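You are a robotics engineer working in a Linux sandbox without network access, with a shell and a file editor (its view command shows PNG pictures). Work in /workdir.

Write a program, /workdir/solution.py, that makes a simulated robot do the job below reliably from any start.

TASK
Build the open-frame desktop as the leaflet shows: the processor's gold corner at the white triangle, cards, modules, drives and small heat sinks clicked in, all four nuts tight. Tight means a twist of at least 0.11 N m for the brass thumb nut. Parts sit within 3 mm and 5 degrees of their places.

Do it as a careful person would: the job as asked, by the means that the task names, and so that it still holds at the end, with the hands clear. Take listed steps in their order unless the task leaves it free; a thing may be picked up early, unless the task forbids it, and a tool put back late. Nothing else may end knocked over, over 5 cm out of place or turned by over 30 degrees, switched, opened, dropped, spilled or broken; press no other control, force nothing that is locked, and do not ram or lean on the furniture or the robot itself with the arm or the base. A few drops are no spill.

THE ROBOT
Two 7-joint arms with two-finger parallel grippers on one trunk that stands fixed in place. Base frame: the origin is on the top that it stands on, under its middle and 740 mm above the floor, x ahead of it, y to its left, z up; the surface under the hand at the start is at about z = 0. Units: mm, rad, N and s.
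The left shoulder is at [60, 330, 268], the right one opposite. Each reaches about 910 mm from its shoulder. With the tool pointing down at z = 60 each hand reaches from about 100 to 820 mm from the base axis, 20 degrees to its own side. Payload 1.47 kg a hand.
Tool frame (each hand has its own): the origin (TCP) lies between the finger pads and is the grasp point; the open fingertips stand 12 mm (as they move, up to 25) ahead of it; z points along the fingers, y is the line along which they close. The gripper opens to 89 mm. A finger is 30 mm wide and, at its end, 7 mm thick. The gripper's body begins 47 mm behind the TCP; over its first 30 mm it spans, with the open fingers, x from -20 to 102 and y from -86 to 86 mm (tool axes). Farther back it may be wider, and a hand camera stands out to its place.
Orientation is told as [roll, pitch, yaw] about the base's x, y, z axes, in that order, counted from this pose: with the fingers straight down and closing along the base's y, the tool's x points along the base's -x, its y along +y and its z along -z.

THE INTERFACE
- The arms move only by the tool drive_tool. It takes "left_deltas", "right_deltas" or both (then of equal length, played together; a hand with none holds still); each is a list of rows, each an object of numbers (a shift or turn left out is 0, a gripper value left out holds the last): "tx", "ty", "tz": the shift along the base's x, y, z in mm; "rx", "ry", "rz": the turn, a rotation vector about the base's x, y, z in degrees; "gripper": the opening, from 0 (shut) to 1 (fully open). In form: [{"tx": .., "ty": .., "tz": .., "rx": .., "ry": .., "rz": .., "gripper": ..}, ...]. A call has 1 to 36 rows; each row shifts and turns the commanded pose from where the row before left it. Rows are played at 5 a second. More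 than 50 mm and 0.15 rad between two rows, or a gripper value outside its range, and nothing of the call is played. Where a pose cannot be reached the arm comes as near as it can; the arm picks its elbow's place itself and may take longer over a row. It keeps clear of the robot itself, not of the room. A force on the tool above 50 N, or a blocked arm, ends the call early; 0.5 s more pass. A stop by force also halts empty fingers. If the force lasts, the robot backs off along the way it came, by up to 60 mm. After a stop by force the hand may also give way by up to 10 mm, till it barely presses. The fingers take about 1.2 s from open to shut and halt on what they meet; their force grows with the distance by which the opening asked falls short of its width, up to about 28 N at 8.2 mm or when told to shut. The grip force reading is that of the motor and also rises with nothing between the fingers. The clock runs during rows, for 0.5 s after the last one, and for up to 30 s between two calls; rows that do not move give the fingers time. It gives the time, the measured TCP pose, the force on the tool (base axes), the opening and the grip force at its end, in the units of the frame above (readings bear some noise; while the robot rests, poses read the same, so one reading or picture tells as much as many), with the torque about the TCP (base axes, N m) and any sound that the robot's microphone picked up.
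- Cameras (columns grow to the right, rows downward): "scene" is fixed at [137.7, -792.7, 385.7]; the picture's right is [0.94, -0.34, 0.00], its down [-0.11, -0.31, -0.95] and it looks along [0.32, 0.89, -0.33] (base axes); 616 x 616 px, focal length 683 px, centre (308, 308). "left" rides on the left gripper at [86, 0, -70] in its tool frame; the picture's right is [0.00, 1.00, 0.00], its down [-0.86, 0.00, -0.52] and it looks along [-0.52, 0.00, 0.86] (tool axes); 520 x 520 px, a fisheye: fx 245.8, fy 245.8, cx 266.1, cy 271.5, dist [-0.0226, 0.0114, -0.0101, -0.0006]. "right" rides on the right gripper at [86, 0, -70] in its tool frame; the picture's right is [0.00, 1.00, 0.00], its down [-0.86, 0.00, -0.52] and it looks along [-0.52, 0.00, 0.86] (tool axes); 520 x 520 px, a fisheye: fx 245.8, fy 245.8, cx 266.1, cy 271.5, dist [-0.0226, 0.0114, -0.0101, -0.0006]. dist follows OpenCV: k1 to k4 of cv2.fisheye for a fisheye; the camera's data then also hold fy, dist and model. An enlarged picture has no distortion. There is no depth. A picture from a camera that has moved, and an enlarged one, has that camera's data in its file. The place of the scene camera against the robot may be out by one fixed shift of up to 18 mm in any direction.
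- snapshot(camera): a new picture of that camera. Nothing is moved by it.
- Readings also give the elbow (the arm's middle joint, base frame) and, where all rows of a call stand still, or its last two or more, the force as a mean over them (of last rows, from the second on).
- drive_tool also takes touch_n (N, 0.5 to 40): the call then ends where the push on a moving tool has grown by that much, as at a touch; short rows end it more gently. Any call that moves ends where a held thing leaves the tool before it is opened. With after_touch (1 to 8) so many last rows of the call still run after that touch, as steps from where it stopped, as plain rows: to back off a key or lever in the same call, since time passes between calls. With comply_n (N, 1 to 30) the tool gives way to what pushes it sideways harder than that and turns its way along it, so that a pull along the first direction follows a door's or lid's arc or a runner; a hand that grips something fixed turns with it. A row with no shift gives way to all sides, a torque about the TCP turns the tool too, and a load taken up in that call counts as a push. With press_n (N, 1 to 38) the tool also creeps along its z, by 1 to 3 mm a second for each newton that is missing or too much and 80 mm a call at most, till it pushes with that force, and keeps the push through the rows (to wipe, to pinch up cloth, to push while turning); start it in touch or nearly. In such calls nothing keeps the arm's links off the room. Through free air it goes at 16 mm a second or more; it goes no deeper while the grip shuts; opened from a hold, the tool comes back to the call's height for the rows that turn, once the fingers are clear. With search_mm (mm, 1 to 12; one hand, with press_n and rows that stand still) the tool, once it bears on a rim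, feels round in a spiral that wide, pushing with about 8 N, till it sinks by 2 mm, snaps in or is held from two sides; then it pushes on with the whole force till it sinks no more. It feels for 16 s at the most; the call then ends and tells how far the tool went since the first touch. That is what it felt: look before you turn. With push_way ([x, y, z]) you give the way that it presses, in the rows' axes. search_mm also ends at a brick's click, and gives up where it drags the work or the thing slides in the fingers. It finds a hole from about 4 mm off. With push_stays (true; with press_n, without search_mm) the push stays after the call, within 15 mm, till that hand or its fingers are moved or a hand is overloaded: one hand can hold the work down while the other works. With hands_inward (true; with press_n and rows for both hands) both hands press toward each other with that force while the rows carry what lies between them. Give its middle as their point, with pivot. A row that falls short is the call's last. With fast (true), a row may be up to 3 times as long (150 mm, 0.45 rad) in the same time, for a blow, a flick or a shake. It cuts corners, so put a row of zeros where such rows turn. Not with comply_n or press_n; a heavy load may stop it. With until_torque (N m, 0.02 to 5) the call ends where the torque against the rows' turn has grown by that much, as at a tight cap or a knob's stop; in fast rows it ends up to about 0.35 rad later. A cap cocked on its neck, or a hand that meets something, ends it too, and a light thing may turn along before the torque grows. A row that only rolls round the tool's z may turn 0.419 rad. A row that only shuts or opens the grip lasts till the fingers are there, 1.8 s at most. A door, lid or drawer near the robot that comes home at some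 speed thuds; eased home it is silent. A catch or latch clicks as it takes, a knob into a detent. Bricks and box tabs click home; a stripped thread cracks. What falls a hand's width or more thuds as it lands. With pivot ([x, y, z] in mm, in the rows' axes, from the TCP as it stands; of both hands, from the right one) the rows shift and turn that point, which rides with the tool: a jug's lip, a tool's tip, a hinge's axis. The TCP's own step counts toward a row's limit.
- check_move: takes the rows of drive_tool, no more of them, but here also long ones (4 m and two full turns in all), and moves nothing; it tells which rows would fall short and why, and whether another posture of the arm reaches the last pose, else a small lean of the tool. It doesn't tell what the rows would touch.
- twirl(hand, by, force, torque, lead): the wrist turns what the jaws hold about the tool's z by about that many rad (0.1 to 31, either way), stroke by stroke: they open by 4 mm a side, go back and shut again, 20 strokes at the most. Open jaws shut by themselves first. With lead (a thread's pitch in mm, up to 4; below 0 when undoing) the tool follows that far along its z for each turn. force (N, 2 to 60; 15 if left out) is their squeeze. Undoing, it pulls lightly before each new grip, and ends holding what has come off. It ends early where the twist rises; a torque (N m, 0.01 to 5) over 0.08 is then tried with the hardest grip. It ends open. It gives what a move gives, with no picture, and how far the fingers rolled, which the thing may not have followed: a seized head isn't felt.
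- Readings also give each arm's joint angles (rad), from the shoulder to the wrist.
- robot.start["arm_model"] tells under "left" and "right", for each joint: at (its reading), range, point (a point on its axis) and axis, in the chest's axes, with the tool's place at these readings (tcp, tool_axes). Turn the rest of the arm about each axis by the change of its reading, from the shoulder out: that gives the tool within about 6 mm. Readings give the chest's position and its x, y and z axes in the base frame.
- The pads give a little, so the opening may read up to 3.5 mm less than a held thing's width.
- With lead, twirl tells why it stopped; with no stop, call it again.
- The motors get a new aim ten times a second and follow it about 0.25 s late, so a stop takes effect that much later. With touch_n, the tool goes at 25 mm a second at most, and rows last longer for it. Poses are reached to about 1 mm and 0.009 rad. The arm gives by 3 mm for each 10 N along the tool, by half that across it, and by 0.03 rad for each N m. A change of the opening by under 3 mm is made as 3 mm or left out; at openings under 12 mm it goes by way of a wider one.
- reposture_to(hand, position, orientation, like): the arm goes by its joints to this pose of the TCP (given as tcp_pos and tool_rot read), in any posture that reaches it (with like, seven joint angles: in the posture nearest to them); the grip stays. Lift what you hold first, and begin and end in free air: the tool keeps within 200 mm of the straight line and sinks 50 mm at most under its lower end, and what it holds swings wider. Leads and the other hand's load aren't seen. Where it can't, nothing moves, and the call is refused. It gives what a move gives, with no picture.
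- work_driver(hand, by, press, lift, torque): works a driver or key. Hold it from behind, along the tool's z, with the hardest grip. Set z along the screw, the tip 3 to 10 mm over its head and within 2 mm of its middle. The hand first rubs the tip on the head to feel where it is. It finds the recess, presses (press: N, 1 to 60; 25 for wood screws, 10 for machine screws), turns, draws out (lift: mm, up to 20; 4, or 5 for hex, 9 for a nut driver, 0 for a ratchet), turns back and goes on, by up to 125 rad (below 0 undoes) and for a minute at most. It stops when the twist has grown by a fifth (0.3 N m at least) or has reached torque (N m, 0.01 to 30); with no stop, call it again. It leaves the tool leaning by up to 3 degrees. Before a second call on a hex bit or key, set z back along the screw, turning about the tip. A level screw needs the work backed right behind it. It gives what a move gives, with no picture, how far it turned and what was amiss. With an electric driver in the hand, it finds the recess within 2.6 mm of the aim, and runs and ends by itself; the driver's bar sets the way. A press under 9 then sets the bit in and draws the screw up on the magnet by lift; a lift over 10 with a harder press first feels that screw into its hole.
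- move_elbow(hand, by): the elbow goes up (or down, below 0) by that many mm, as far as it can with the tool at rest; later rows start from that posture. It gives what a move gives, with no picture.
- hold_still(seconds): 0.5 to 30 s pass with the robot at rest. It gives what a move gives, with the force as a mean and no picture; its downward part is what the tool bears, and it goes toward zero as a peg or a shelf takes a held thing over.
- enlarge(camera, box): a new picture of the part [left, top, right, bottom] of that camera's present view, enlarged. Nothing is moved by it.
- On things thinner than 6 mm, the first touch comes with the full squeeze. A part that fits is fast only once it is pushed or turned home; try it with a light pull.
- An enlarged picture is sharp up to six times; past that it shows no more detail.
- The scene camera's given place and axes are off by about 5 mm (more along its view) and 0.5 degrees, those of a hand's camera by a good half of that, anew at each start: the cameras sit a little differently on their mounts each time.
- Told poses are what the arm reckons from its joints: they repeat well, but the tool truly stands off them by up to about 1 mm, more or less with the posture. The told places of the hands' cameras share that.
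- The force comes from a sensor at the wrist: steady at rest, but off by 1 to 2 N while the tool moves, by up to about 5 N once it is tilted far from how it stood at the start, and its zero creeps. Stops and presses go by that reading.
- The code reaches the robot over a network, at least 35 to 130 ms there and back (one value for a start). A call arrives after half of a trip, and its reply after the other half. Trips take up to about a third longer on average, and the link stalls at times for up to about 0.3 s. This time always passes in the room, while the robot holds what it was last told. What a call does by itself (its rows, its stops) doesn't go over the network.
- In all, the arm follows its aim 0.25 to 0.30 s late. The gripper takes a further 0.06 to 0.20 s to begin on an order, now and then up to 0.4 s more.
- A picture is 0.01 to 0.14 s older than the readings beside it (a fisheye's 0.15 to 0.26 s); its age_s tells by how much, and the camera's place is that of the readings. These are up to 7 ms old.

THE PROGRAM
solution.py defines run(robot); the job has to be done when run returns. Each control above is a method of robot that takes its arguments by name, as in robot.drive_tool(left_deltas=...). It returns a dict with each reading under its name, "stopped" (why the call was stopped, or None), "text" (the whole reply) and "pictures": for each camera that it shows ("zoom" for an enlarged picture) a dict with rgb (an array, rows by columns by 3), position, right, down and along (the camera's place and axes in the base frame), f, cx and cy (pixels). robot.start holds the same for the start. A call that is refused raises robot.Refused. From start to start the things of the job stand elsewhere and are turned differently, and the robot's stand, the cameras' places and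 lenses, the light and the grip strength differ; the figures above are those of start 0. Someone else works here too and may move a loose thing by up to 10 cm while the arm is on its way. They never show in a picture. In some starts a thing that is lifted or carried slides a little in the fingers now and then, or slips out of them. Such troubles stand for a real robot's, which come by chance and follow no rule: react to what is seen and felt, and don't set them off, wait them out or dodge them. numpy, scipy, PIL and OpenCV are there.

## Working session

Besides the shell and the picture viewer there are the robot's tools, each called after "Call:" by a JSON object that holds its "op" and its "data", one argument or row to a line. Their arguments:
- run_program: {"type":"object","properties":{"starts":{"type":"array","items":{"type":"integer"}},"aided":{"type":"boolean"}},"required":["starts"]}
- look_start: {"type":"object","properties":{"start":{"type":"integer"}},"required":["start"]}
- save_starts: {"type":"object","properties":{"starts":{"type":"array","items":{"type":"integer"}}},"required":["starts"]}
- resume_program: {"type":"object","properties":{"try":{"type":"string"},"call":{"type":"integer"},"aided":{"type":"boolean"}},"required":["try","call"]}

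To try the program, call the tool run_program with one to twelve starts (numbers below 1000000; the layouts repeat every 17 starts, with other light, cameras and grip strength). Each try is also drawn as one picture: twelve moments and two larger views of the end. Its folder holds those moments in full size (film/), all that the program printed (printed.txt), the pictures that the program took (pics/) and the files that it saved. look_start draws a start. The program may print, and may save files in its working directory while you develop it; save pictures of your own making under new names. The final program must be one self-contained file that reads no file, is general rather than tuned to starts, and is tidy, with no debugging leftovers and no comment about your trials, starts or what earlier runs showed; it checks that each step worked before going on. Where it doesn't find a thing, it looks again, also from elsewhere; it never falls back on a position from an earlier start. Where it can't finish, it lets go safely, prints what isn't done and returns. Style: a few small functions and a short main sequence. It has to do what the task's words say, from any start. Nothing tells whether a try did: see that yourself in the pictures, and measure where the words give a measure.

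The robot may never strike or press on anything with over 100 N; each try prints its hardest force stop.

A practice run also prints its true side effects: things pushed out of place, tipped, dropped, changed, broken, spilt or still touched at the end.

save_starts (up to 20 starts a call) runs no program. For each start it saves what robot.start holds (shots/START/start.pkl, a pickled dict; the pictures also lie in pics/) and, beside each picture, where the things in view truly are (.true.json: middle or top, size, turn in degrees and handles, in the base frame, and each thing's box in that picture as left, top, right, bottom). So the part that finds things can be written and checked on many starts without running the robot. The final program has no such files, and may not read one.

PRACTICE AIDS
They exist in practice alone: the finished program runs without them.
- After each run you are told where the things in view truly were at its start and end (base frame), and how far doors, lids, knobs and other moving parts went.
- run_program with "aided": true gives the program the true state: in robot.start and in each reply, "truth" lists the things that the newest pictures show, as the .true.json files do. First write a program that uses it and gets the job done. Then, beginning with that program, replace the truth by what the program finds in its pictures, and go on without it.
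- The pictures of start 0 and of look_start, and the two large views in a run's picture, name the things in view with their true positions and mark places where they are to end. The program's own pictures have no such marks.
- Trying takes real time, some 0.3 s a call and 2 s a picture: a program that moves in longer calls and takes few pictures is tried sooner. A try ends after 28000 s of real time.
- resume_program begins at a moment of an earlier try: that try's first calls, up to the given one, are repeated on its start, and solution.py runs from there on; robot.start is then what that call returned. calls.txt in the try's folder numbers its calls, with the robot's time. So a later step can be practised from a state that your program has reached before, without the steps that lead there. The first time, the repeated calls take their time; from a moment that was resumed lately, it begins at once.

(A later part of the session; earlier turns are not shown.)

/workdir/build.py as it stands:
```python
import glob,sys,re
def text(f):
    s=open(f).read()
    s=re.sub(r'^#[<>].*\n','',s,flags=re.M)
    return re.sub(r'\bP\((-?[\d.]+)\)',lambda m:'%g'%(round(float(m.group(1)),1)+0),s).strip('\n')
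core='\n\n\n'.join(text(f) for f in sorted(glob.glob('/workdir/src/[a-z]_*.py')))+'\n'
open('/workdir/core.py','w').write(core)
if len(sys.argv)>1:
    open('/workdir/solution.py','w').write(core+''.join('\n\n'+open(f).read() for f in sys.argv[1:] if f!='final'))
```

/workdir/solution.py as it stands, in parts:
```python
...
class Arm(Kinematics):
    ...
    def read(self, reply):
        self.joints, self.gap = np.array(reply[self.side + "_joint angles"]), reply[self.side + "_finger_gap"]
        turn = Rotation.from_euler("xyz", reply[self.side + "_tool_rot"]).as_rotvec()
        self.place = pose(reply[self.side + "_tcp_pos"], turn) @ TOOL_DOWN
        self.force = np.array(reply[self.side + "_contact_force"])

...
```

```bash
cd /workdir && python3 build.py exp.py && python3 -c "import ast;ast.parse(open('solution.py').read())" && tail -30 solution.py
```

```text
                lay_down(bench, arm)
    for arm in bench.arms:
        with contextlib.suppress(Trouble, Slip):
            bench.make_way(arm)


def run(robot):
    bench = Bench(robot)
    try:
        survey(bench)
        for step in bench.steps:
            for part in sorted(step, key=lambda part: is_blocked(bench, part)):
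                install(bench, part)
            if isinstance(step[0], Nut):
                tighten(bench, step)
            if not all(part.done for part in step):
                break
    except Exception as trouble:
        print(trouble)
    clear_away(bench)
    undone = [part.name for part in bench.parts if not part.done]
    print("Not done: " + ", ".join(undone) if undone else "The desktop is built.")


import sys; sys.path.insert(0,'/workdir')
import devlog
_run=run
def run(robot):
    devlog.install(globals()); devlog.install_work(globals())
    spy=devlog.Spy(robot); _run(spy); devlog.final(spy)
```

Call:
{"op": "run_program", "data": {
  "starts": [104,105,106,107,108,109,110,111,112,113,114,115]
}}

```text
start 104: the program ran to its end; ended at 2559 s after 1201 calls; force stops 0; side effects: none; picture: runs/033_start104/film.png
truly, at the start (base frame, mm): computer frame middle [375.0, 140.0, 40.0], turned -90.0 degrees; processor middle [449.0, -175.0, 20.0], turned -84.0 degrees; processor cooler middle [323.0, -92.0, 13.0], turned 160.0 degrees; cooler fan middle [309.0, -223.0, 8.0], turned -89.0 degrees; network card middle [256.0, 507.0, 44.0], turned -101.0 degrees; graphics card middle [352.0, 459.0, 11.0], turned 16.0 degrees; memory stick middle [224.0, 417.0, 26.0], turned -101.0 degrees; memory stick middle [216.0, 373.0, 26.0], turned -101.0 degrees; teal disk drive middle [548.0, -297.0, 61.0], turned -84.0 degrees; orange disk drive middle [503.0, -302.0, 61.0], turned -84.0 degrees; purple disk drive middle [459.0, -307.0, 61.0], turned -84.0 degrees; power module middle [525.0, -222.0, 29.0], turned -84.0 degrees; flash module middle [525.0, -177.0, 30.0], turned -84.0 degrees; coin cell middle [519.0, -132.0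, 18.0], turned -84.0 degrees; chipset heat sink middle [117.0, -242.0, 7.0], turned -120.0 degrees; regulator heat sink middle [367.0, -346.0, 8.0], turned 148.0 degrees
truly, at the end (base frame, mm): computer frame middle [375.0, 140.0, 40.0], turned -90.0 degrees; processor middle [400.0, 143.0, 28.0], turned -90.0 degrees; processor cooler middle [400.0, 142.0, 43.0], turned -90.0 degrees; cooler fan middle [399.0, 142.0, 64.0], turned 0.0 degrees; network card middle [436.0, 296.0, 60.0], turned -90.0 degrees; graphics card middle [418.0, 252.0, 60.0], turned -90.0 degrees; memory stick middle [400.0, 206.0, 42.0], turned -90.0 degrees; memory stick middle [399.0, 80.0, 42.0], turned -90.0 degrees; teal disk drive middle [389.0, 9.0, 71.0], turned 90.0 degrees; orange disk drive middle [344.0, 9.0, 71.0], turned 90.0 degrees; purple disk drive middle [434.0, 9.0, 71.0], turned 90.0 degrees; power module middle [286.0, 84.0, 45.0], turned -90.0 degrees; flash module middle [287.0, 218.0, 46.0], turned -90.0 degrees; coin cell middle [287.0, 282.0, 34.0], turned -90.0 degrees; chipset heat sink middle [287.0, 144.0, 29.0], turned 178.0 degrees; regulator heat sink middle [455.0, 143.0, 33.0], turned 90.0 degrees
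chipset heat sink: there is no free way for the right arm
The desktop is built.

start 105: the program ran to its end; ended at 2603 s after 1200 calls; force stops 0; side effects: none; picture: runs/033_start105/film.png
truly, at the start (base frame, mm): computer frame middle [380.0, 85.0, 40.0], turned -89.0 degrees; processor middle [448.0, -238.0, 20.0], turned -78.0 degrees; processor cooler middle [298.0, -209.0, 13.0], turned 8.0 degrees; cooler fan middle [112.0, 38.0, 8.0], turned -106.0 degrees; network card middle [439.0, 491.0, 12.0], turned 1.0 degrees; graphics card middle [343.0, 407.0, 44.0], turned -90.0 degrees; memory stick middle [345.0, 359.0, 26.0], turned -90.0 degrees; memory stick middle [345.0, 315.0, 26.0], turned -90.0 degrees; teal disk drive middle [558.0, -350.0, 61.0], turned -78.0 degrees; orange disk drive middle [513.0, -360.0, 61.0], turned -78.0 degrees; purple disk drive middle [469.0, -369.0, 61.0], turned -78.0 degrees; power module middle [527.0, -278.0, 29.0], turned -78.0 degrees; flash module middle [523.0, -233.0, 30.0], turned -78.0 degrees; coin cell middle [513.0, -189.0, 18.0], turned -78.0 degrees; chipset heat sink middle [179.0, -300.0, 7.0], turned -160.0 degrees; regulator heat sink middle [349.0, -314.0, 8.0], turned -82.0 degrees
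truly, at the end (base frame, mm): computer frame middle [380.0, 85.0, 40.0], turned -89.0 degrees; processor middle [405.0, 88.0, 28.0], turned -90.0 degrees; processor cooler middle [405.0, 88.0, 43.0], turned 90.0 degrees; cooler fan middle [405.0, 88.0, 64.0], turned -89.0 degrees; network card middle [439.0, 242.0, 60.0], turned -89.0 degrees; graphics card middle [422.0, 198.0, 60.0], turned -89.0 degrees; memory stick middle [404.0, 151.0, 42.0], turned -89.0 degrees; memory stick middle [406.0, 25.0, 42.0], turned -89.0 degrees; teal disk drive middle [397.0, -46.0, 71.0], turned 91.0 degrees; orange disk drive middle [352.0, -46.0, 71.0], turned 91.0 degrees; purple disk drive middle [442.0, -45.0, 71.0], turned 91.0 degrees; power module middle [293.0, 28.0, 45.0], turned -90.0 degrees; flash module middle [291.0, 162.0, 46.0], turned -90.0 degrees; coin cell middle [290.0, 226.0, 34.0], turned -89.0 degrees; chipset heat sink middle [292.0, 88.0, 29.0], turned -179.0 degrees; regulator heat sink middle [460.0, 89.0, 33.0], turned -89.0 degrees
The desktop is built.

start 106: the program ran to its end; ended at 2691 s after 1330 calls; force stops 0; side effects: none; picture: runs/033_start106/film.png
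truly, at the start (base frame, mm): computer frame middle [386.0, 118.0, 40.0], turned -91.0 degrees; processor middle [417.0, -183.0, 20.0], turned -94.0 degrees; processor cooler middle [136.0, 41.0, 13.0], turned -175.0 degrees; cooler fan middle [172.0, -99.0, 8.0], turned 141.0 degrees; network card middle [299.0, 528.0, 8.0], turned -73.0 degrees; graphics card middle [515.0, 454.0, 8.0], turned -86.0 degrees; memory stick middle [339.0, 385.0, 26.0], turned -87.0 degrees; memory stick middle [341.0, 341.0, 26.0], turned -87.0 degrees; teal disk drive middle [492.0, -321.0, 61.0], turned -94.0 degrees; orange disk drive middle [447.0, -317.0, 61.0], turned -94.0 degrees; purple disk drive middle [402.0, -314.0, 61.0], turned -94.0 degrees; power module middle [483.0, -243.0, 29.0], turned -94.0 degrees; flash module middle [491.0, -199.0, 30.0], turned -94.0 degrees; chipset heat sink middle [143.0, -206.0, 7.0], turned -128.0 degrees; regulator heat sink middle [217.0, -319.0, 11.0], turned -101.0 degrees; brass thumb nut middle [314.0, -86.0, 6.0], turned 30.0 degrees
truly, at the end (base frame, mm): computer frame middle [386.0, 118.0, 40.0], turned -91.0 degrees; processor middle [411.0, 121.0, 28.0], turned -91.0 degrees; processor cooler middle [411.0, 121.0, 43.0], turned -91.0 degrees; cooler fan middle [411.0, 121.0, 64.0], turned 179.0 degrees; network card middle [450.0, 273.0, 60.0], turned -91.0 degrees; graphics card middle [431.0, 230.0, 60.0], turned -91.0 degrees; memory stick middle [412.0, 184.0, 42.0], turned -91.0 degrees; memory stick middle [410.0, 58.0, 42.0], turned -91.0 degrees; teal disk drive middle [399.0, -13.0, 71.0], turned -91.0 degrees; orange disk drive middle [354.0, -13.0, 71.0], turned -91.0 degrees; purple disk drive middle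 [444.0, -14.0, 71.0], turned -91.0 degrees; power module middle [297.0, 64.0, 45.0], turned -91.0 degrees; flash module middle [299.0, 197.0, 46.0], turned -90.0 degrees; chipset heat sink middle [298.0, 123.0, 29.0], turned 179.0 degrees; regulator heat sink middle [466.0, 120.0, 33.0], turned -91.0 degrees; brass thumb nut middle [386.0, 96.0, 77.0], turned 37.0 degrees
chipset heat sink: the chipset heat sink slipped out of the fingers
memory stick: the memory stick slipped out of the fingers
network card: the network card is no longer where it was
network card: the network card is no longer where it was
teal disk drive: the teal disk drive has moved in the fingers
The desktop is built.

start 107: the program ran to its end; ended at 2521 s after 1157 calls; force stops 0; side effects: none; picture: runs/033_start107/film.png
truly, at the start (base frame, mm): computer frame middle [296.0, 230.0, 40.0], turned -87.0 degrees; processor middle [447.0, -81.0, 20.0], turned -87.0 degrees; processor cooler middle [336.0, -149.0, 13.0], turned -86.0 degrees; cooler fan middle [133.0, -199.0, 8.0], turned 121.0 degrees; network card middle [470.0, 629.0, 44.0], turned -90.0 degrees; graphics card middle [454.0, 582.0, 44.0], turned -91.0 degrees; memory stick middle [455.0, 535.0, 26.0], turned -90.0 degrees; memory stick middle [455.0, 491.0, 26.0], turned -90.0 degrees; teal disk drive middle [540.0, -208.0, 61.0], turned -87.0 degrees; orange disk drive middle [495.0, -210.0, 61.0], turned -87.0 degrees; purple disk drive middle [450.0, -213.0, 61.0], turned -87.0 degrees; power module middle [576.0, -150.0, 10.0], turned 43.0 degrees; flash module middle [522.0, -87.0, 30.0], turned -87.0 degrees; coin cell middle [519.0, -42.0, 18.0], turned -87.0 degrees; chipset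 heat sink middle [249.0, -253.0, 7.0], turned 57.0 degrees; regulator heat sink middle [369.0, -252.0, 8.0], turned -147.0 degrees
truly, at the end (base frame, mm): computer frame middle [296.0, 229.0, 40.0], turned -87.0 degrees; processor middle [321.0, 233.0, 28.0], turned -87.0 degrees; processor cooler middle [321.0, 233.0, 43.0], turned -88.0 degrees; cooler fan middle [321.0, 233.0, 64.0], turned 93.0 degrees; network card middle [351.0, 388.0, 60.0], turned -87.0 degrees; graphics card middle [335.0, 343.0, 60.0], turned -88.0 degrees; memory stick middle [318.0, 296.0, 42.0], turned -87.0 degrees; memory stick middle [324.0, 170.0, 42.0], turned -87.0 degrees; teal disk drive middle [317.0, 99.0, 71.0], turned -87.0 degrees; orange disk drive middle [272.0, 97.0, 71.0], turned -87.0 degrees; purple disk drive middle [362.0, 101.0, 71.0], turned -87.0 degrees; power module middle [211.0, 169.0, 45.0], turned 92.0 degrees; flash module middle [205.0, 303.0, 46.0], turned -88.0 degrees; coin cell middle [202.0, 367.0, 34.0], turned -87.0 degrees; chipset heat sink middle [208.0, 229.0, 29.0], turned -177.0 degrees; regulator heat sink middle [376.0, 236.0, 33.0], turned 92.0 degrees
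The desktop is built.

start 108: the program ran to its end; ended at 2986 s after 1467 calls; force stops 0; side effects: none; picture: runs/033_start108/film.png
truly, at the start (base frame, mm): computer frame middle [366.0, 136.0, 40.0], turned -89.0 degrees; processor middle [448.0, -165.0, 20.0], turned -97.0 degrees; processor cooler middle [268.0, -330.0, 13.0], turned -59.0 degrees; cooler fan middle [331.0, -161.0, 8.0], turned 46.0 degrees; network card middle [353.0, 559.0, 11.0], turned 98.0 degrees; graphics card middle [388.0, 491.0, 27.0], turned 134.0 degrees; memory stick middle [345.0, 409.0, 26.0], turned -90.0 degrees; memory stick middle [345.0, 365.0, 26.0], turned -90.0 degrees; teal disk drive middle [518.0, -306.0, 61.0], turned -97.0 degrees; orange disk drive middle [473.0, -300.0, 61.0], turned -97.0 degrees; purple disk drive middle [428.0, -295.0, 61.0], turned -97.0 degrees; power module middle [512.0, -227.0, 29.0], turned -97.0 degrees; flash module middle [522.0, -183.0, 30.0], turned -97.0 degrees; coin cell middle [526.0, -138.0, 18.0], turned -97.0 degrees; chipset heat sink middle [146.0, -203.0, 7.0], turned -136.0 degrees; regulator heat sink middle [342.0, -321.0, 8.0], turned 102.0 degrees
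truly, at the end (base frame, mm): computer frame middle [365.0, 136.0, 40.0], turned -89.0 degrees; processor middle [390.0, 140.0, 28.0], turned -89.0 degrees; processor cooler middle [390.0, 139.0, 43.0], turned 91.0 degrees; cooler fan middle [390.0, 139.0, 64.0], turned 91.0 degrees; network card middle [425.0, 293.0, 60.0], turned -89.0 degrees; graphics card middle [407.0, 249.0, 60.0], turned -89.0 degrees; memory stick middle [389.0, 203.0, 42.0], turned -89.0 degrees; memory stick middle [391.0, 77.0, 42.0], turned -89.0 degrees; teal disk drive middle [382.0, 6.0, 71.0], turned -89.0 degrees; orange disk drive middle [337.0, 5.0, 71.0], turned 91.0 degrees; purple disk drive middle [427.0, 6.0, 71.0], turned 91.0 degrees; power module middle [278.0, 80.0, 45.0], turned -89.0 degrees; flash module middle [276.0, 213.0, 46.0], turned -89.0 degrees; coin cell middle [275.0, 277.0, 34.0], turned -89.0 degrees; chipset heat sink middle [277.0, 139.0, 29.0], turned -179.0 degrees; regulator heat sink middle [445.0, 141.0, 33.0], turned 91.0 degrees
processor: the processor slipped out of the fingers
processor: the processor is no longer where it was
processor: the processor slipped out of the fingers
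The desktop is built.

start 109: the program ran to its end; ended at 3225 s after 1628 calls; force stops 0; side effects: none; picture: runs/033_start109/film.png
truly, at the start (base frame, mm): computer frame middle [328.0, 122.0, 40.0], turned -87.0 degrees; processor middle [365.0, -185.0, 20.0], turned -82.0 degrees; processor cooler middle [268.0, -265.0, 13.0], turned -93.0 degrees; cooler fan middle [48.0, -107.0, 8.0], turned 56.0 degrees; network card middle [267.0, 553.0, 12.0], turned 70.0 degrees; graphics card middle [406.0, 443.0, 11.0], turned -25.0 degrees; memory stick middle [295.0, 409.0, 26.0], turned -90.0 degrees; memory stick middle [295.0, 365.0, 26.0], turned -90.0 degrees; teal disk drive middle [467.0, -304.0, 61.0], turned -82.0 degrees; orange disk drive middle [423.0, -310.0, 61.0], turned -82.0 degrees; purple disk drive middle [378.0, -316.0, 61.0], turned -82.0 degrees; power module middle [549.0, -180.0, 7.0], turned 15.0 degrees; flash module middle [441.0, -184.0, 30.0], turned -82.0 degrees; coin cell middle [433.0, -140.0, 18.0], turned -82.0 degrees; chipset heat sink middle [122.0, -262.0, 7.0], turned -95.0 degrees; regulator heat sink middle [240.0, -344.0, 8.0], turned 104.0 degrees
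truly, at the end (base frame, mm): computer frame middle [327.0, 121.0, 40.0], turned -87.0 degrees; processor middle [352.0, 126.0, 28.0], turned -87.0 degrees; processor cooler middle [352.0, 125.0, 43.0], turned -87.0 degrees; cooler fan middle [351.0, 125.0, 64.0], turned -177.0 degrees; network card middle [379.0, 280.0, 60.0], turned -87.0 degrees; graphics card middle [364.0, 235.0, 60.0], turned -87.0 degrees; memory stick middle [348.0, 188.0, 42.0], turned -86.0 degrees; memory stick middle [355.0, 63.0, 42.0], turned -87.0 degrees; teal disk drive middle [349.0, -9.0, 71.0], turned -87.0 degrees; orange disk drive middle [305.0, -11.0, 71.0], turned 93.0 degrees; purple disk drive middle [394.0, -6.0, 71.0], turned -87.0 degrees; power module middle [242.0, 61.0, 45.0], turned -87.0 degrees; flash module middle [235.0, 194.0, 46.0], turned -86.0 degrees; coin cell middle [233.0, 258.0, 37.0], turned -86.0 degrees; chipset heat sink middle [239.0, 120.0, 29.0], turned 93.0 degrees; regulator heat sink middle [407.0, 129.0, 33.0], turned -87.0 degrees
chipset heat sink: the chipset heat sink slipped out of the fingers
chipset heat sink: the chipset heat sink has moved in the fingers
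chipset heat sink: the chipset heat sink is not home
chipset heat sink: the chipset heat sink slipped out of the fingers
memory stick: the memory stick slipped out of the fingers
flash module: the flash module sticks
coin cell: the fingers missed the coin cell
graphics card: the graphics card slipped out of the fingers
The desktop is built.

start 110: the program ran to its end; ended at 2525 s after 1202 calls; force stops 0; side effects: none; picture: runs/033_start110/film.png
truly, at the start (base frame, mm): computer frame middle [376.0, 218.0, 40.0], turned -93.0 degrees; processor middle [505.0, -57.0, 20.0], turned -101.0 degrees; processor cooler middle [128.0, -163.0, 13.0], turned -44.0 degrees; cooler fan middle [136.0, 76.0, 8.0], turned 162.0 degrees; network card middle [138.0, 582.0, 13.0], turned 118.0 degrees; graphics card middle [239.0, 561.0, 44.0], turned -62.0 degrees; memory stick middle [263.0, 520.0, 26.0], turned -62.0 degrees; memory stick middle [284.0, 481.0, 26.0], turned -62.0 degrees; teal disk drive middle [563.0, -203.0, 61.0], turned -101.0 degrees; orange disk drive middle [519.0, -195.0, 61.0], turned -101.0 degrees; purple disk drive middle [474.0, -186.0, 61.0], turned -101.0 degrees; power module middle [563.0, -125.0, 29.0], turned -101.0 degrees; flash module middle [577.0, -82.0, 30.0], turned -101.0 degrees; chipset heat sink middle [397.0, -201.0, 7.0], turned 23.0 degrees; regulator heat sink middle [268.0, -181.0, 8.0], turned 108.0 degrees; brass thumb nut middle [127.0, -10.0, 6.0], turned -107.0 degrees
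truly, at the end (base frame, mm): computer frame middle [376.0, 217.0, 40.0], turned -93.0 degrees; processor middle [401.0, 219.0, 28.0], turned -93.0 degrees; processor cooler middle [400.0, 219.0, 43.0], turned -93.0 degrees; cooler fan middle [401.0, 219.0, 64.0], turned 177.0 degrees; network card middle [446.0, 370.0, 60.0], turned -93.0 degrees; graphics card middle [425.0, 327.0, 60.0], turned -93.0 degrees; memory stick middle [404.0, 282.0, 42.0], turned -93.0 degrees; memory stick middle [397.0, 156.0, 42.0], turned -93.0 degrees; teal disk drive middle [383.0, 86.0, 71.0], turned -93.0 degrees; orange disk drive middle [338.0, 88.0, 71.0], turned -93.0 degrees; purple disk drive middle [428.0, 83.0, 71.0], turned -93.0 degrees; power module middle [285.0, 167.0, 45.0], turned -93.0 degrees; flash module middle [292.0, 300.0, 46.0], turned -93.0 degrees; chipset heat sink middle [288.0, 226.0, 29.0], turned 87.0 degrees; regulator heat sink middle [456.0, 216.0, 33.0], turned -93.0 degrees; brass thumb nut middle [427.0, 242.0, 77.0], turned -121.0 degrees
The desktop is built.

start 111: the program ran to its end; ended at 2882 s after 1385 calls; force stops 0; side effects: none; picture: runs/033_start111/film.png
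truly, at the start (base frame, mm): computer frame middle [329.0, 121.0, 40.0], turned -83.0 degrees; processor middle [430.0, -145.0, 20.0], turned -90.0 degrees; processor cooler middle [113.0, -135.0, 13.0], turned 9.0 degrees; cooler fan middle [239.0, -125.0, 8.0], turned -82.0 degrees; network card middle [387.0, 514.0, 19.0], turned -55.0 degrees; graphics card middle [383.0, 450.0, 44.0], turned -88.0 degrees; memory stick middle [387.0, 402.0, 26.0], turned -87.0 degrees; memory stick middle [389.0, 358.0, 26.0], turned -87.0 degrees; teal disk drive middle [515.0, -277.0, 61.0], turned -90.0 degrees; orange disk drive middle [470.0, -277.0, 61.0], turned -90.0 degrees; purple disk drive middle [425.0, -277.0, 61.0], turned -90.0 degrees; power module middle [589.0, -184.0, 7.0], turned 4.0 degrees; flash module middle [505.0, -155.0, 30.0], turned -90.0 degrees; coin cell middle [504.0, -110.0, 18.0], turned -90.0 degrees; chipset heat sink middle [251.0, -304.0, 7.0], turned -73.0 degrees; regulator heat sink middle [316.0, -333.0, 8.0], turned 77.0 degrees
truly, at the end (base frame, mm): computer frame middle [329.0, 121.0, 40.0], turned -83.0 degrees; processor middle [354.0, 127.0, 28.0], turned -83.0 degrees; processor cooler middle [354.0, 127.0, 43.0], turned 97.0 degrees; cooler fan middle [353.0, 127.0, 64.0], turned 7.0 degrees; network card middle [371.0, 284.0, 60.0], turned -82.0 degrees; graphics card middle [358.0, 237.0, 60.0], turned -83.0 degrees; memory stick middle [345.0, 190.0, 42.0], turned -83.0 degrees; memory stick middle [361.0, 65.0, 42.0], turned -83.0 degrees; teal disk drive middle [360.0, -7.0, 71.0], turned -83.0 degrees; orange disk drive middle [315.0, -13.0, 71.0], turned 97.0 degrees; purple disk drive middle [405.0, -2.0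, 71.0], turned -83.0 degrees; power module middle [248.0, 55.0, 45.0], turned 97.0 degrees; flash module middle [232.0, 188.0, 46.0], turned -83.0 degrees; coin cell middle [224.0, 251.0, 34.0], turned -83.0 degrees; chipset heat sink middle [241.0, 114.0, 29.0], turned 6.0 degrees; regulator heat sink middle [408.0, 134.0, 33.0], turned -83.0 degrees
processor: the processor slipped out of the fingers
chipset heat sink: the chipset heat sink slipped out of the fingers
regulator heat sink: the regulator heat sink slipped out of the fingers
memory stick: the memory stick slipped out of the fingers
The desktop is built.

start 112: the program ran to its end; ended at 2684 s after 1336 calls; force stops 0; side effects: none; picture: runs/033_start112/film.png
truly, at the start (base frame, mm): computer frame middle [299.0, 92.0, 40.0], turned -3.0 degrees; processor middle [426.0, -243.0, 20.0], turned -87.0 degrees; processor cooler middle [338.0, -158.0, 13.0], turned -78.0 degrees; cooler fan middle [470.0, -129.0, 8.0], turned -90.0 degrees; network card middle [427.0, 446.0, 44.0], turned -90.0 degrees; graphics card middle [412.0, 399.0, 44.0], turned -90.0 degrees; memory stick middle [413.0, 351.0, 26.0], turned -90.0 degrees; memory stick middle [413.0, 307.0, 26.0], turned -90.0 degrees; teal disk drive middle [518.0, -370.0, 61.0], turned -87.0 degrees; orange disk drive middle [473.0, -373.0, 61.0], turned -87.0 degrees; purple disk drive middle [428.0, -375.0, 61.0], turned -87.0 degrees; power module middle [499.0, -294.0, 29.0], turned -87.0 degrees; flash module middle [501.0, -249.0, 30.0], turned -87.0 degrees; coin cell middle [498.0, -204.0, 18.0], turned -87.0 degrees; chipset heat sink middle [186.0, -388.0, 7.0], turned -4.0 degrees; regulator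 heat sink middle [309.0, -335.0, 11.0], turned -63.0 degrees
truly, at the end (base frame, mm): computer frame middle [299.0, 93.0, 40.0], turned -3.0 degrees; processor middle [297.0, 118.0, 28.0], turned -3.0 degrees; processor cooler middle [297.0, 119.0, 43.0], turned -3.0 degrees; cooler fan middle [297.0, 119.0, 64.0], turned -3.0 degrees; network card middle [146.0, 162.0, 60.0], turned -3.0 degrees; graphics card middle [189.0, 142.0, 60.0], turned -3.0 degrees; memory stick middle [234.0, 121.0, 42.0], turned 177.0 degrees; memory stick middle [360.0, 115.0, 42.0], turned 177.0 degrees; teal disk drive middle [430.0, 102.0, 71.0], turned -3.0 degrees; orange disk drive middle [428.0, 57.0, 71.0], turned 177.0 degrees; purple disk drive middle [432.0, 147.0, 71.0], turned -3.0 degrees; power module middle [350.0, 2.0, 45.0], turned 177.0 degrees; flash module middle [216.0, 9.0, 46.0], turned -2.0 degrees; coin cell middle [152.0, 12.0, 34.0], turned -2.0 degrees; chipset heat sink middle [290.0, 6.0, 29.0], turned 87.0 degrees; regulator heat sink middle [300.0, 173.0, 33.0], turned -3.0 degrees
network card: the network card has missed its slot
network card: the fingers missed the network card
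network card: the network card has missed its slot
The desktop is built.

start 113: the program ran to its end; ended at 2636 s after 1257 calls; force stops 0; side effects: none; picture: runs/033_start113/film.png
truly, at the start (base frame, mm): computer frame middle [304.0, 192.0, 40.0], turned -87.0 degrees; processor middle [462.0, -116.0, 20.0], turned -111.0 degrees; processor cooler middle [96.0, -193.0, 13.0], turned 101.0 degrees; cooler fan middle [288.0, -96.0, 8.0], turned -54.0 degrees; network card middle [354.0, 571.0, 13.0], turned 22.0 degrees; graphics card middle [261.0, 520.0, 44.0], turned -95.0 degrees; memory stick middle [258.0, 472.0, 26.0], turned -95.0 degrees; memory stick middle [254.0, 429.0, 26.0], turned -95.0 degrees; teal disk drive middle [495.0, -270.0, 61.0], turned -111.0 degrees; orange disk drive middle [453.0, -254.0, 61.0], turned -111.0 degrees; purple disk drive middle [411.0, -238.0, 61.0], turned -111.0 degrees; power module middle [508.0, -192.0, 29.0], turned -111.0 degrees; flash module middle [529.0, -152.0, 30.0], turned -111.0 degrees; coin cell middle [544.0, -110.0, 18.0], turned -111.0 degrees; chipset heat sink middle [136.0, -268.0, 7.0], turned -62.0 degrees; regulator heat sink middle [323.0, -267.0, 11.0], turned -71.0 degrees
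truly, at the end (base frame, mm): computer frame middle [303.0, 193.0, 40.0], turned -87.0 degrees; processor middle [328.0, 197.0, 28.0], turned -88.0 degrees; processor cooler middle [328.0, 197.0, 43.0], turned 92.0 degrees; cooler fan middle [327.0, 197.0, 64.0], turned 2.0 degrees; network card middle [357.0, 352.0, 60.0], turned -87.0 degrees; graphics card middle [341.0, 307.0, 60.0], turned -87.0 degrees; memory stick middle [325.0, 260.0, 42.0], turned -87.0 degrees; memory stick middle [330.0, 134.0, 42.0], turned -87.0 degrees; teal disk drive middle [323.0, 63.0, 71.0], turned -87.0 degrees; orange disk drive middle [279.0, 61.0, 71.0], turned -87.0 degrees; purple disk drive middle [368.0, 65.0, 71.0], turned -87.0 degrees; power module middle [217.0, 133.0, 45.0], turned -87.0 degrees; flash module middle [211.0, 267.0, 46.0], turned -87.0 degrees; coin cell middle [208.0, 331.0, 34.0], turned -88.0 degrees; chipset heat sink middle [215.0, 193.0, 29.0], turned -87.0 degrees; regulator heat sink middle [383.0, 200.0, 33.0], turned 93.0 degrees
chipset heat sink: the fingers missed the chipset heat sink
The desktop is built.

start 114: the program ran to its end; ended at 2577 s after 1246 calls; force stops 0; side effects: none; picture: runs/033_start114/film.png
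truly, at the start (base frame, mm): computer frame middle [292.0, 115.0, 40.0], turned 10.0 degrees; processor middle [437.0, -163.0, 20.0], turned -94.0 degrees; processor cooler middle [598.0, -244.0, 13.0], turned 3.0 degrees; cooler fan middle [293.0, -227.0, 8.0], turned 85.0 degrees; network card middle [527.0, 491.0, 8.0], turned -72.0 degrees; graphics card middle [252.0, 418.0, 44.0], turned -97.0 degrees; memory stick middle [248.0, 371.0, 26.0], turned -97.0 degrees; memory stick middle [243.0, 327.0, 26.0], turned -97.0 degrees; teal disk drive middle [513.0, -300.0, 61.0], turned -94.0 degrees; orange disk drive middle [468.0, -297.0, 61.0], turned -94.0 degrees; purple disk drive middle [424.0, -295.0, 61.0], turned -94.0 degrees; power module middle [503.0, -222.0, 29.0], turned -94.0 degrees; flash module middle [511.0, -178.0, 30.0], turned -94.0 degrees; coin cell middle [513.0, -133.0, 18.0], turned -94.0 degrees; chipset heat sink middle [146.0, -277.0, 7.0], turned -148.0 degrees; regulator heat sink middle [364.0, -256.0, 11.0], turned -74.0 degrees
truly, at the end (base frame, mm): computer frame middle [292.0, 116.0, 40.0], turned 10.0 degrees; processor middle [285.0, 139.0, 28.0], turned 10.0 degrees; processor cooler middle [285.0, 140.0, 43.0], turned 10.0 degrees; cooler fan middle [285.0, 140.0, 64.0], turned 99.0 degrees; network card middle [128.0, 149.0, 60.0], turned 10.0 degrees; graphics card middle [174.0, 139.0, 60.0], turned 10.0 degrees; memory stick middle [223.0, 129.0, 42.0], turned -170.0 degrees; memory stick middle [347.0, 151.0, 42.0], turned 10.0 degrees; teal disk drive middle [419.0, 153.0, 71.0], turned -170.0 degrees; orange disk drive middle [426.0, 109.0, 71.0], turned -170.0 degrees; purple disk drive middle [411.0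, 197.0, 71.0], turned -170.0 degrees; power module middle [362.0, 38.0, 45.0], turned -170.0 degrees; flash module middle [230.0, 16.0, 46.0], turned -171.0 degrees; coin cell middle [167.0, 4.0, 34.0], turned -170.0 degrees; chipset heat sink middle [303.0, 28.0, 29.0], turned 100.0 degrees; regulator heat sink middle [275.0, 194.0, 33.0], turned 10.0 degrees
thumb nut: the fingers missed the thumb nut
The desktop is built.

start 115: the program ran to its end; ended at 2753 s after 1250 calls; force stops 0; side effects: none; picture: runs/033_start115/film.png
truly, at the start (base frame, mm): computer frame middle [310.0, 138.0, 40.0], turned 86.0 degrees; processor middle [451.0, -178.0, 20.0], turned -78.0 degrees; processor cooler middle [176.0, -115.0, 13.0], turned 41.0 degrees; cooler fan middle [330.0, -200.0, 8.0], turned -95.0 degrees; network card middle [393.0, 555.0, 11.0], turned 90.0 degrees; graphics card middle [343.0, 457.0, 44.0], turned -90.0 degrees; memory stick middle [345.0, 409.0, 26.0], turned -90.0 degrees; memory stick middle [345.0, 365.0, 26.0], turned -90.0 degrees; teal disk drive middle [561.0, -290.0, 61.0], turned -78.0 degrees; orange disk drive middle [517.0, -299.0, 61.0], turned -78.0 degrees; purple disk drive middle [473.0, -308.0, 61.0], turned -78.0 degrees; power module middle [579.0, -197.0, 9.0], turned 12.0 degrees; flash module middle [526.0, -173.0, 30.0], turned -78.0 degrees; coin cell middle [516.0, -129.0, 18.0], turned -78.0 degrees; chipset heat sink middle [152.0, -294.0, 7.0], turned -36.0 degrees; regulator heat sink middle [217.0, -319.0, 8.0], turned 96.0 degrees
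truly, at the end (base frame, mm): computer frame middle [310.0, 139.0, 40.0], turned 86.0 degrees; processor middle [285.0, 138.0, 28.0], turned 86.0 degrees; processor cooler middle [285.0, 138.0, 43.0], turned 86.0 degrees; cooler fan middle [284.0, 138.0, 64.0], turned -94.0 degrees; network card middle [238.0, -12.0, 60.0], turned 86.0 degrees; graphics card middle [259.0, 30.0, 60.0], turned 86.0 degrees; memory stick middle [280.0, 75.0, 42.0], turned -94.0 degrees; memory stick middle [289.0, 201.0, 42.0], turned -94.0 degrees; teal disk drive middle [304.0, 271.0, 71.0], turned -94.0 degrees; orange disk drive middle [348.0, 268.0, 71.0], turned 86.0 degrees; purple disk drive middle [259.0, 274.0, 71.0], turned 86.0 degrees; power module middle [401.0, 189.0, 45.0], turned 86.0 degrees; flash module middle [392.0, 55.0, 46.0], turned -94.0 degrees; coin cell middle [388.0, -8.0, 35.0], turned -94.0 degrees; chipset heat sink middle [397.0, 129.0, 29.0], turned -94.0 degrees; regulator heat sink middle [230.0, 142.0, 33.0], turned 87.0 degrees
chipset heat sink: the chipset heat sink is no longer where it was
The desktop is built.
```

```bash
cd /workdir && python3 lg.py 033_start109 13 -v | sed -E 's/ [hfT]\.[0-9]+:[0-9.]+//g' | cut -c1-190 | head -120
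```

```text
## 033_start109
 13 coin cell
STATE 13 call 1176 real 3852 cpu 496
search coin cell r22 q0.32 at [454.4,-130.0,15.2] up [0.11,-0.08,0.99] err  (3.7s)
choose coin cell right [(3.2,[0.0,12.0,35.0],[0.0,0.0,-1.0],2.4)] (0.4s)
  1184 t2553 drive r 1x{gripper: 0.13} {} -> [419.4,-222.0,179.9] F [-2.2,1.8,1.0] g 10.8 
  fit take #1187 q0.24 d [-0.43,0.67,-0.03] [0.0,0.1,1.1] f1489 err 
  1188 t2557 drive r 2x{tx: 0.74,ty: -1.7,tz: -19.83,rx: 0.05,ry: 0.14,rz: 1.12} {} -> [453.6,-110.4,84.6] F [-1.3,0.1,0.0] g 10.8 
  1189 t2560 drive r 12x{tx: 3.08,ty: -5.1,tz: -44.6} {touch_n: 5} -> [456.8,-115.3,39.8] F [-1.5,0.5,0.2] g 10.8 
  1190 t2561 drive r 1x{gripper: 0.0} {} -> [456.7,-115.3,39.7] F [-1.3,0.2,0.1] g 0.0 
  1191 t2562 drive r 1x{gripper: 0.13} {} -> [456.7,-115.3,39.7] F [-1.3,0.3,0.1] g 10.8 
  1192 t2564 drive r 4x{tx: -4.08,ty: 7.3,tz: 64.69,rx: 0.05,ry: 0.06,rz: -0.12} {} -> [452.7,-107.6,104.5] F [-1.3,0.3,0.1] g 10.8 
take TROUBLE the fingers missed the coin cell
SAY coin cell: the fingers missed the coin cell
search coin cell r22 q0.30 at [438.5,-137.8,18.3] up [0.0,0.15,0.99] err  (0.3s)
choose coin cell left [(3.2,[0.0,8.0,39.0],[0.0,-0.26,-0.97],2.4)] (0.3s)
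  1200 t2574 drive l 1x{gripper: 0.13} {} -> [332.1,329.8,622.0] F [0.2,0.2,-1.0] g 10.8 
  fit take #1204 q0.77 d [-0.33,-0.11,0.0] [0.0,0.0,0.3] f1480 err 
  1205 t2582 drive l 2x{tx: -2.52,ty: -0.21,tz: -19.88,rx: -0.04,rz: 0.32} {} -> [446.1,-137.0,93.3] F [-0.1,0.2,-0.2] g 10.8 
  1206 t2585 drive l 12x{tx: -4.89,ty: -0.51,tz: -44.73} {touch_n: 5} -> [441.0,-137.2,48.6] F [-0.2,0.1,0.0] g 10.8 
  1207 t2586 drive l 1x{gripper: 0.0} {} -> [440.9,-137.3,48.7] F [-0.3,-0.6,0.1] g 3.2 
  1208 t2588 drive l 5x{tx: -0.51,ty: 0.22,tz: 22.54,rx: 0.02,ry: 0.26,rz: -0.21} {touch_n: np.float64(4.739548185827681)} -> [441.3,-136.7,71.4] F [-0.3,0.2,-0.3] g 3.2 
  1209 t2589 drive l 3x{tz: 38.0} {} -> [441.4,-137.4,109.0] F [-0.1,0.4,-0.3] g 3.2 
choose coin cell left [(4.2,[0.0,8.0,39.0],[0.0,-0.26,-0.97],0.0)] (0.1s)
  fit check_frame #1214 q0.49 d [0.66,-0.07,0.0] [0.0,0.0,0.0] f901 err 
  1215 t2598 drive l 7x{tx: 0.66,ty: -0.06,tz: -32.03} {touch_n: 4} -> [237.9,258.7,78.1] F [-0.2,0.3,0.1] g 3.2 
  fit check_frame #1217 q0.47 d [-0.26,-0.21,-0.22] [0.0,0.0,0.0] f722 err 
  1218 t2601 drive l 3x{tx: -0.26,ty: -0.23,tz: -5.15,rx: 0.03} {touch_n: 4} -> [237.2,258.3,72.8] F [-0.2,0.4,-0.1] g 3.2 
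     BEAR [[-0.4,0.3,-0.1],[-1.8,0.5,0.5]]
HEIGHT feel [-0.2,-0.6,8.7]
  1220 t2604 drive l 7x{tz: -16.74} {touch_n: 4} -> [238.1,258.1,63.6] F [-0.4,0.1,0.6] g 3.2 {'stopped': ' touch'}
HEIGHT feel [0.0,0.2,-0.6]
HEIGHT feel [0.0,0.2,-0.6]
  1221 t2605 drive l 1x{tz: -2.0} {} -> [238.2,258.1,63.6] F [-2.5,0.7,7.1] g 3.2 
  1222 t2606 drive l 1x{tx: -0.28,ty: 0.06,tz: -3.62} {} -> [239.8,257.8,63.0] F [-0.5,2.2,13.2] g 3.2 
  1223 t2606 drive l 1x{tx: -1.0,ty: 0.42,tz: -4.0} {} -> [241.0,257.7,62.0] F [-1.7,1.8,22.1] g 3.2 
  1224 t2607 drive l 1x{tx: -1.0,ty: 0.45,tz: -1.8} {} -> [240.8,258.0,61.4] F [-0.4,1.8,23.8] g 3.2 
  1225 t2608 drive l 1x{tx: -1.0,ty: 0.24,tz: -1.12} {} -> [240.8,258.0,60.9] F [-0.8,1.9,24.7] g 3.2 
  1226 t2609 drive l 1x{tx: -1.0,ty: 0.25,tz: -0.76} {} -> [240.9,258.5,60.9] F [1.3,2.4,24.2] g 3.2 
  1227 t2610 drive l 1x{tx: -1.0,ty: -0.05,tz: -0.96} {} -> [240.7,258.1,60.0] F [2.2,2.1,25.5] g 3.2 
  1228 t2611 drive l 3x{tx: 7.88,ty: -1.37,tz: 10.66,rx: -0.28,ry: -0.76,rz: 0.14} {} -> [240.5,258.0,60.0] F [-0.4,0.5,0.5] g 3.2 
HEIGHT set_ [0.5,3.1,-4.3]
  1229 t2612 drive l 1x{gripper: 0.13} {} -> [240.5,257.9,60.0] F [-0.4,0.1,0.2] g 10.8 
  1230 t2614 drive l 4x{tx: 15.47,ty: 0.79,tz: 63.07,rx: 0.11,rz: -0.14} {} -> [255.2,259.1,123.6] F [-0.1,0.2,-0.1] g 10.8 
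  1231 t2615 drive r 1x{gripper: 0.0} {} -> [331.9,-330.4,622.1] F [-1.8,0.5,0.4] g 0.0 
  fit check_frame #1236 q0.27 d [0.21,-1.33,0.42] [0.0,-0.1,-0.5] f758 err 
  1237 t2627 drive r 4x{tx: 1.21,ty: -0.55,tz: -27.87,rx: -0.03,ry: -0.13,rz: -0.46} {touch_n: 4} -> [231.3,257.6,77.6] F [-1.2,0.9,0.4] g 0.0 
  1238 t2629 drive r 11x{tz: -26.0} {touch_n: 4} -> [231.6,258.3,67.3] F [-1.0,0.9,1.4] g 0.0 {'stopped': ' touch'}
  1239 t2630 drive r 1x{tz: -2.0} {} -> [231.5,258.2,67.3] F [-1.2,0.8,3.1] g 0.0 
  1240 t2630 drive r 1x{tx: 0.05,ty: 0.06,tz: -2.42} {} -> [231.6,258.7,67.2] F [-0.7,0.9,5.9] g 0.0 
  1241 t2631 drive r 1x{tx: 0.03,ty: -0.28,tz: -3.12} {} -> [231.7,259.0,67.5] F [-1.6,-1.5,10.6] g 0.0 
  1242 t2632 drive r 1x{tx: -0.13,ty: -0.73,tz: -4.0} {} -> [231.7,259.0,67.4] F [-2.9,-4.7,16.9] g 0.0 
  1243 t2633 drive r 1x{tx: -0.26,ty: -1.0,tz: -4.0} {} -> [231.6,259.2,67.2] F [-3.1,-5.8,21.8] g 0.0 
  1244 t2634 drive r 1x{tx: -0.21,ty: -1.0,tz: -4.0} {} -> [231.7,259.1,67.2] F [-4.4,-8.5,28.1] g 0.0 
  1245 t2635 drive r 1x{tx: -0.41,ty: -1.0,tz: -4.0} {} -> [231.6,259.1,67.1] F [-4.5,-9.6,33.2] g 0.0 
  1246 t2635 drive r 1x{tx: -0.35,ty: -1.0,tz: -4.0} {} -> [231.6,259.0,67.1] F [-4.2,-10.3,38.2] g 0.0 
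  1247 t2636 drive r 1x{tx: -0.32,ty: -1.0,tz: -2.08} {} -> [231.6,259.0,67.1] F [-5.2,-12.5,41.8] g 0.0 
  1248 t2637 drive r 1x{tx: -0.42,ty: -1.0,tz: -0.64} {} -> [231.6,258.9,67.1] F [-3.9,-9.3,40.3] g 0.0 
  1249 t2638 drive r 1x{tx: -0.29,ty: -1.0,tz: -1.24} {} -> [231.5,258.8,67.1] F [-3.6,-8.5,42.2] g 0.0 
  1250 t2640 drive r 6x{tx: 2.21,ty: 8.45,tz: 31.31,rx: 1.34,ry: -0.39} {} -> [231.2,258.0,67.4] F [-1.2,1.0,1.4] g 0.0 
  1251 t2641 drive r 4x{tx: -0.28,ty: -1.62,tz: 39.08,rx: -1.58,ry: 0.46,rz: 0.03} {} -> [230.7,255.9,106.6] F [-1.3,0.9,0.0] g 0.0 
press_home PRESSED False (31.6s)
  1252 t2642 drive r 1x{gripper: 0.12} {} -> [230.9,256.0,106.7] F [-1.2,1.0,0.4] g 10.8 
  fit check_frame #1256 q0.55 d [-0.52,0.66,0.11] [0.0,-0.1,-0.1] f776 err 
  1257 t2649 drive r 4x{tx: 5.41,ty: 1.12,tz: -25.7,rx: -0.65,ry: 11.84,rz: -0.09} {} -> [236.7,259.0,77.4] F [-1.1,1.3,0.4] g 10.8 
  1258 t2650 drive r 4x{tz: -15.0} {touch_n: 6} -> [237.2,258.7,62.1] F [-1.1,1.2,0.3] g 10.8 
  1259 t2651 drive r 1x{gripper: 0.0} {} -> [237.2,258.6,61.9] F [-1.1,1.0,0.2] g 3.2 
  1260 t2653 drive r 4x{tx: -11.58,ty: -0.61,tz: 3.88,rx: 1.26,ry: -23.97} {touch_n: 8} -> [234.3,258.7,65.1] F [-2.2,-1.8,3.1] g 3.2 {'stopped': ' the force on the tool changed by as much a
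  1261 t2654 drive r 3x{tz: -5.0} {touch_n: 4} -> [234.3,258.6,65.1] F [-1.3,0.9,0.7] g 3.2 {'stopped': ' touch'}
  1262 t2655 drive r 1x{tz: -2.0} {} -> [234.4,258.7,65.1] F [-1.9,-1.1,4.1] g 3.2 
  1263 t2656 drive r 1x{tx: -0.13,ty: -0.27,tz: -2.85} {} -> [234.4,259.0,65.1] F [-2.7,-3.7,8.8] g 3.2 
  1264 t2656 drive r 1x{tx: -0.21,ty: -0.74,tz: -4.0} {} -> [234.3,259.1,65.0] F [-2.8,-4.8,14.4] g 3.2 
  1265 t2657 drive r 1x{tx: -0.15,ty: -0.92,tz: -4.0} {} -> [234.0,259.6,64.9] F [-3.8,-5.7,19.4] g 3.2 
  1266 t2658 drive r 1x{tx: -0.04,ty: -1.0,tz: -4.0} {} -> [233.9,259.8,64.8] F [-3.8,-6.6,23.1] g 3.2 
  1267 t2659 drive r 1x{tx: 0.03,ty: -1.0,tz: -3.04} {} -> [233.9,259.9,64.7] F [-4.8,-6.4,26.8] g 3.2 
  1268 t2660 drive r 1x{tx: -0.07,ty: -1.0,tz: -1.56} {} -> [233.8,259.9,64.6] F [-5.7,-7.0,29.5] g 3.6 
  1269 t2661 drive r 4x{tx: 0.07,ty: 6.23,tz: 20.95,rx: 0.99,ry: -0.29} {} -> [234.0,259.3,64.8] F [-1.4,-2.0,1.9] g 3.2 
  1270 t2662 drive r 1x{gripper: 0.12} {} -> [233.8,260.2,64.6] F [-1.1,1.1,0.4] g 10.8 
  1271 t2663 drive r 2x{tx: 2.86,ty: -1.59,tz: -2.59,rx: -1.57,ry: 7.69,rz: 0.1} {touch_n: 6} -> [236.5,259.0,62.1] F [-1.1,1.2,0.3] g 10.8 
  1272 t2665 drive r 1x{gripper: 0.0} {} -> [236.5,258.6,61.7] F [-1.1,-0.1,0.1] g 3.2 
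  1273 t2666 drive r 1x{gripper: 0.12} {} -> [236.5,258.6,61.7] F [-1.0,1.1,0.0] g 10.8 
  1274 t2667 drive r 4x{tx: 12.54,ty: 1.19,tz: 63.43,rx: -0.25,ry: -0.15,rz: -0.07} {} -> [249.0,259.9,125.4] F [-1.2,1.3,0.0] g 10.8 
roll_home ROLLED True (32.3s)
RESULT True
```

```bash
cd /workdir && python3 lg.py 033 -b | sed -E 's/ [hfT]\.[0-9]+:[0-9.]+//g' | cut -c1-380
```

```text
## 033_start104
1 chipset @134 S22q.74 R[34.0] {there is no free way for right arm} S22q.64 L[34.0] z6.1 z2.2 ~ z0.6 <snap> z-2.2
## 033_start105
## 033_start106
1 chipset @205 S22q.71 R[34.0] !221 t362 drild thing left the tool; the commanded pose is no'} {slipped out} S22q.69 L[34.0] z5.9 z-0.9 <snap> z-1.9
10 memory @840 S22q.50 L[6.6] !854 t2004 drld thing left the tool; the commanded pose is no'} {slipped out} S22q.37 L[6.6] z6.6 z-0.1 W2 z-3.4 <snap> PT
14 networ @1029 S22q.67 L[1.0,10.6] {is no longer where it was} {is no longer where it was} z9.5 z0.2 <snap> z-2.1
17 teal d @1248 S22q.39 R[11.6] z49.8 {has moved in fingers} z22.8 z-0.7 <snap> z-2.0
## 033_start107
## 033_start108
0 process @90 S22q.42 L[30.8] !115 t217 reptool; the commanded pose is now the measured one'} {slipped out} S22q.25 L[37.2,30.8] {is no longer where it was} S22q.23 S600q.80 S22q.61 R[37.2,30.8] !R !215 t442 reptool; the commanded pose is now the measured one'} {slipped out} S22q.23 S600q.71 S22q.74 L[37.2,30.8] z6.8 z-0.9 z-0.8 s.47:0.9
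## 033_start109
1 chipset @136 S22q.47 R[34.0] !150 t269 drild thing left the tool; the commanded pose is no'} {slipped out} S22q.63 R[34.0] z39.8 {has moved in fingers} z6.3 z1.5 z-1.6 PF PF {is not home} S22q.40 L[34.0] !252 t439 drild thing left the tool; the commanded pose is no'} {slipped out} S22q.39 L[34.0] z6.6 z0.7 <snap> z-0.7
10 memory @912 S22q.49 L[6.6] !937 t2170 drld thing left the tool; the commanded pose is no'} {slipped out} S22q.20 S600q.28 S22q.38 L[6.6] z6.5 z-0.5 <snap> z-1.6
12 flash  @1103 S22q.38 R[6.2] {sticks} S22q.63 L[22.8] z6.4 z-8.0 W1 z7.5 z-1.0 <snap> z-2.1
13 coin c @1176 S22q.32 R[3.2] {fingers missed} S22q.30 L[3.2] z8.7 z-0.6 z-4.3 PF <snap> RT
15 graphi @1344 S22q.60 L[47.7,15.4] !1381 t2848 rtool; the commanded pose is now the measured one'} {slipped out} S22q.06 S600q.52 S22q.54 L[62.0,15.4] z9.5 z4.9 ~ z-0.2 <snap> z-2.4
## 033_start110
## 033_start111
0 process @91 S22q.51 R[30.8] !113 t210 reptool; the commanded pose is now the measured one'} {slipped out} S22q.29 R[30.8] z7.4 z1.6 z0.9 s.34:0.6
1 chipset @161 S22q.45 L[34.0] !178 t320 drild thing left the tool; the commanded pose is no'} {slipped out} S22q.58 L[34.0] z6.3 z2.4 ~ z0.7 z0.6 <snap> z-1.0
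2 regulat @224 S22q.58 L[22.0,56.0] {slipped out} !271 t501 reptool; the commanded pose is now the measured one'} S22q.20 S600q.44 S22q.43 R[22.0,56.0] z5.9 z0.9 <snap> z-2.2
9 memory  @901 S22q.44 L[6.6] !916 t2204 drld thing left the tool; the commanded pose is no'} {slipped out} S22q.33 L[6.6] z6.6 z0.4 <snap> z-1.0
## 033_start112
14 networ @980 S22q.45 L[1.6] z9.6 z2.5 ~ z1.6 z1.7 W1 z10.0 z-3.8 W0 {has missed its slot} {fingers missed} z9.5 z-0.7 W0 {has missed its slot} S22q.36 L[10.6] z9.5 z-0.2 <snap> z-2.0
## 033_start113
1 chipset @201 S22q.68 L[34.0] {fingers missed} S22q.48 L[34.0] z6.3 z-0.4 z-1.0 <snap> PT
## 033_start114
5 thumb n @322 S22q.87 L[17.6] {fingers missed} S22q.00 S22q.53 R[17.6] z11.8 z3.9 ~ z2.9 ST
## 033_start115
1 chipset @140 S22q.52 L[34.0] {is no longer where it was} S22q.61 L[34.0] z5.7 z-0.2 z-1.2 <snap> PT
```

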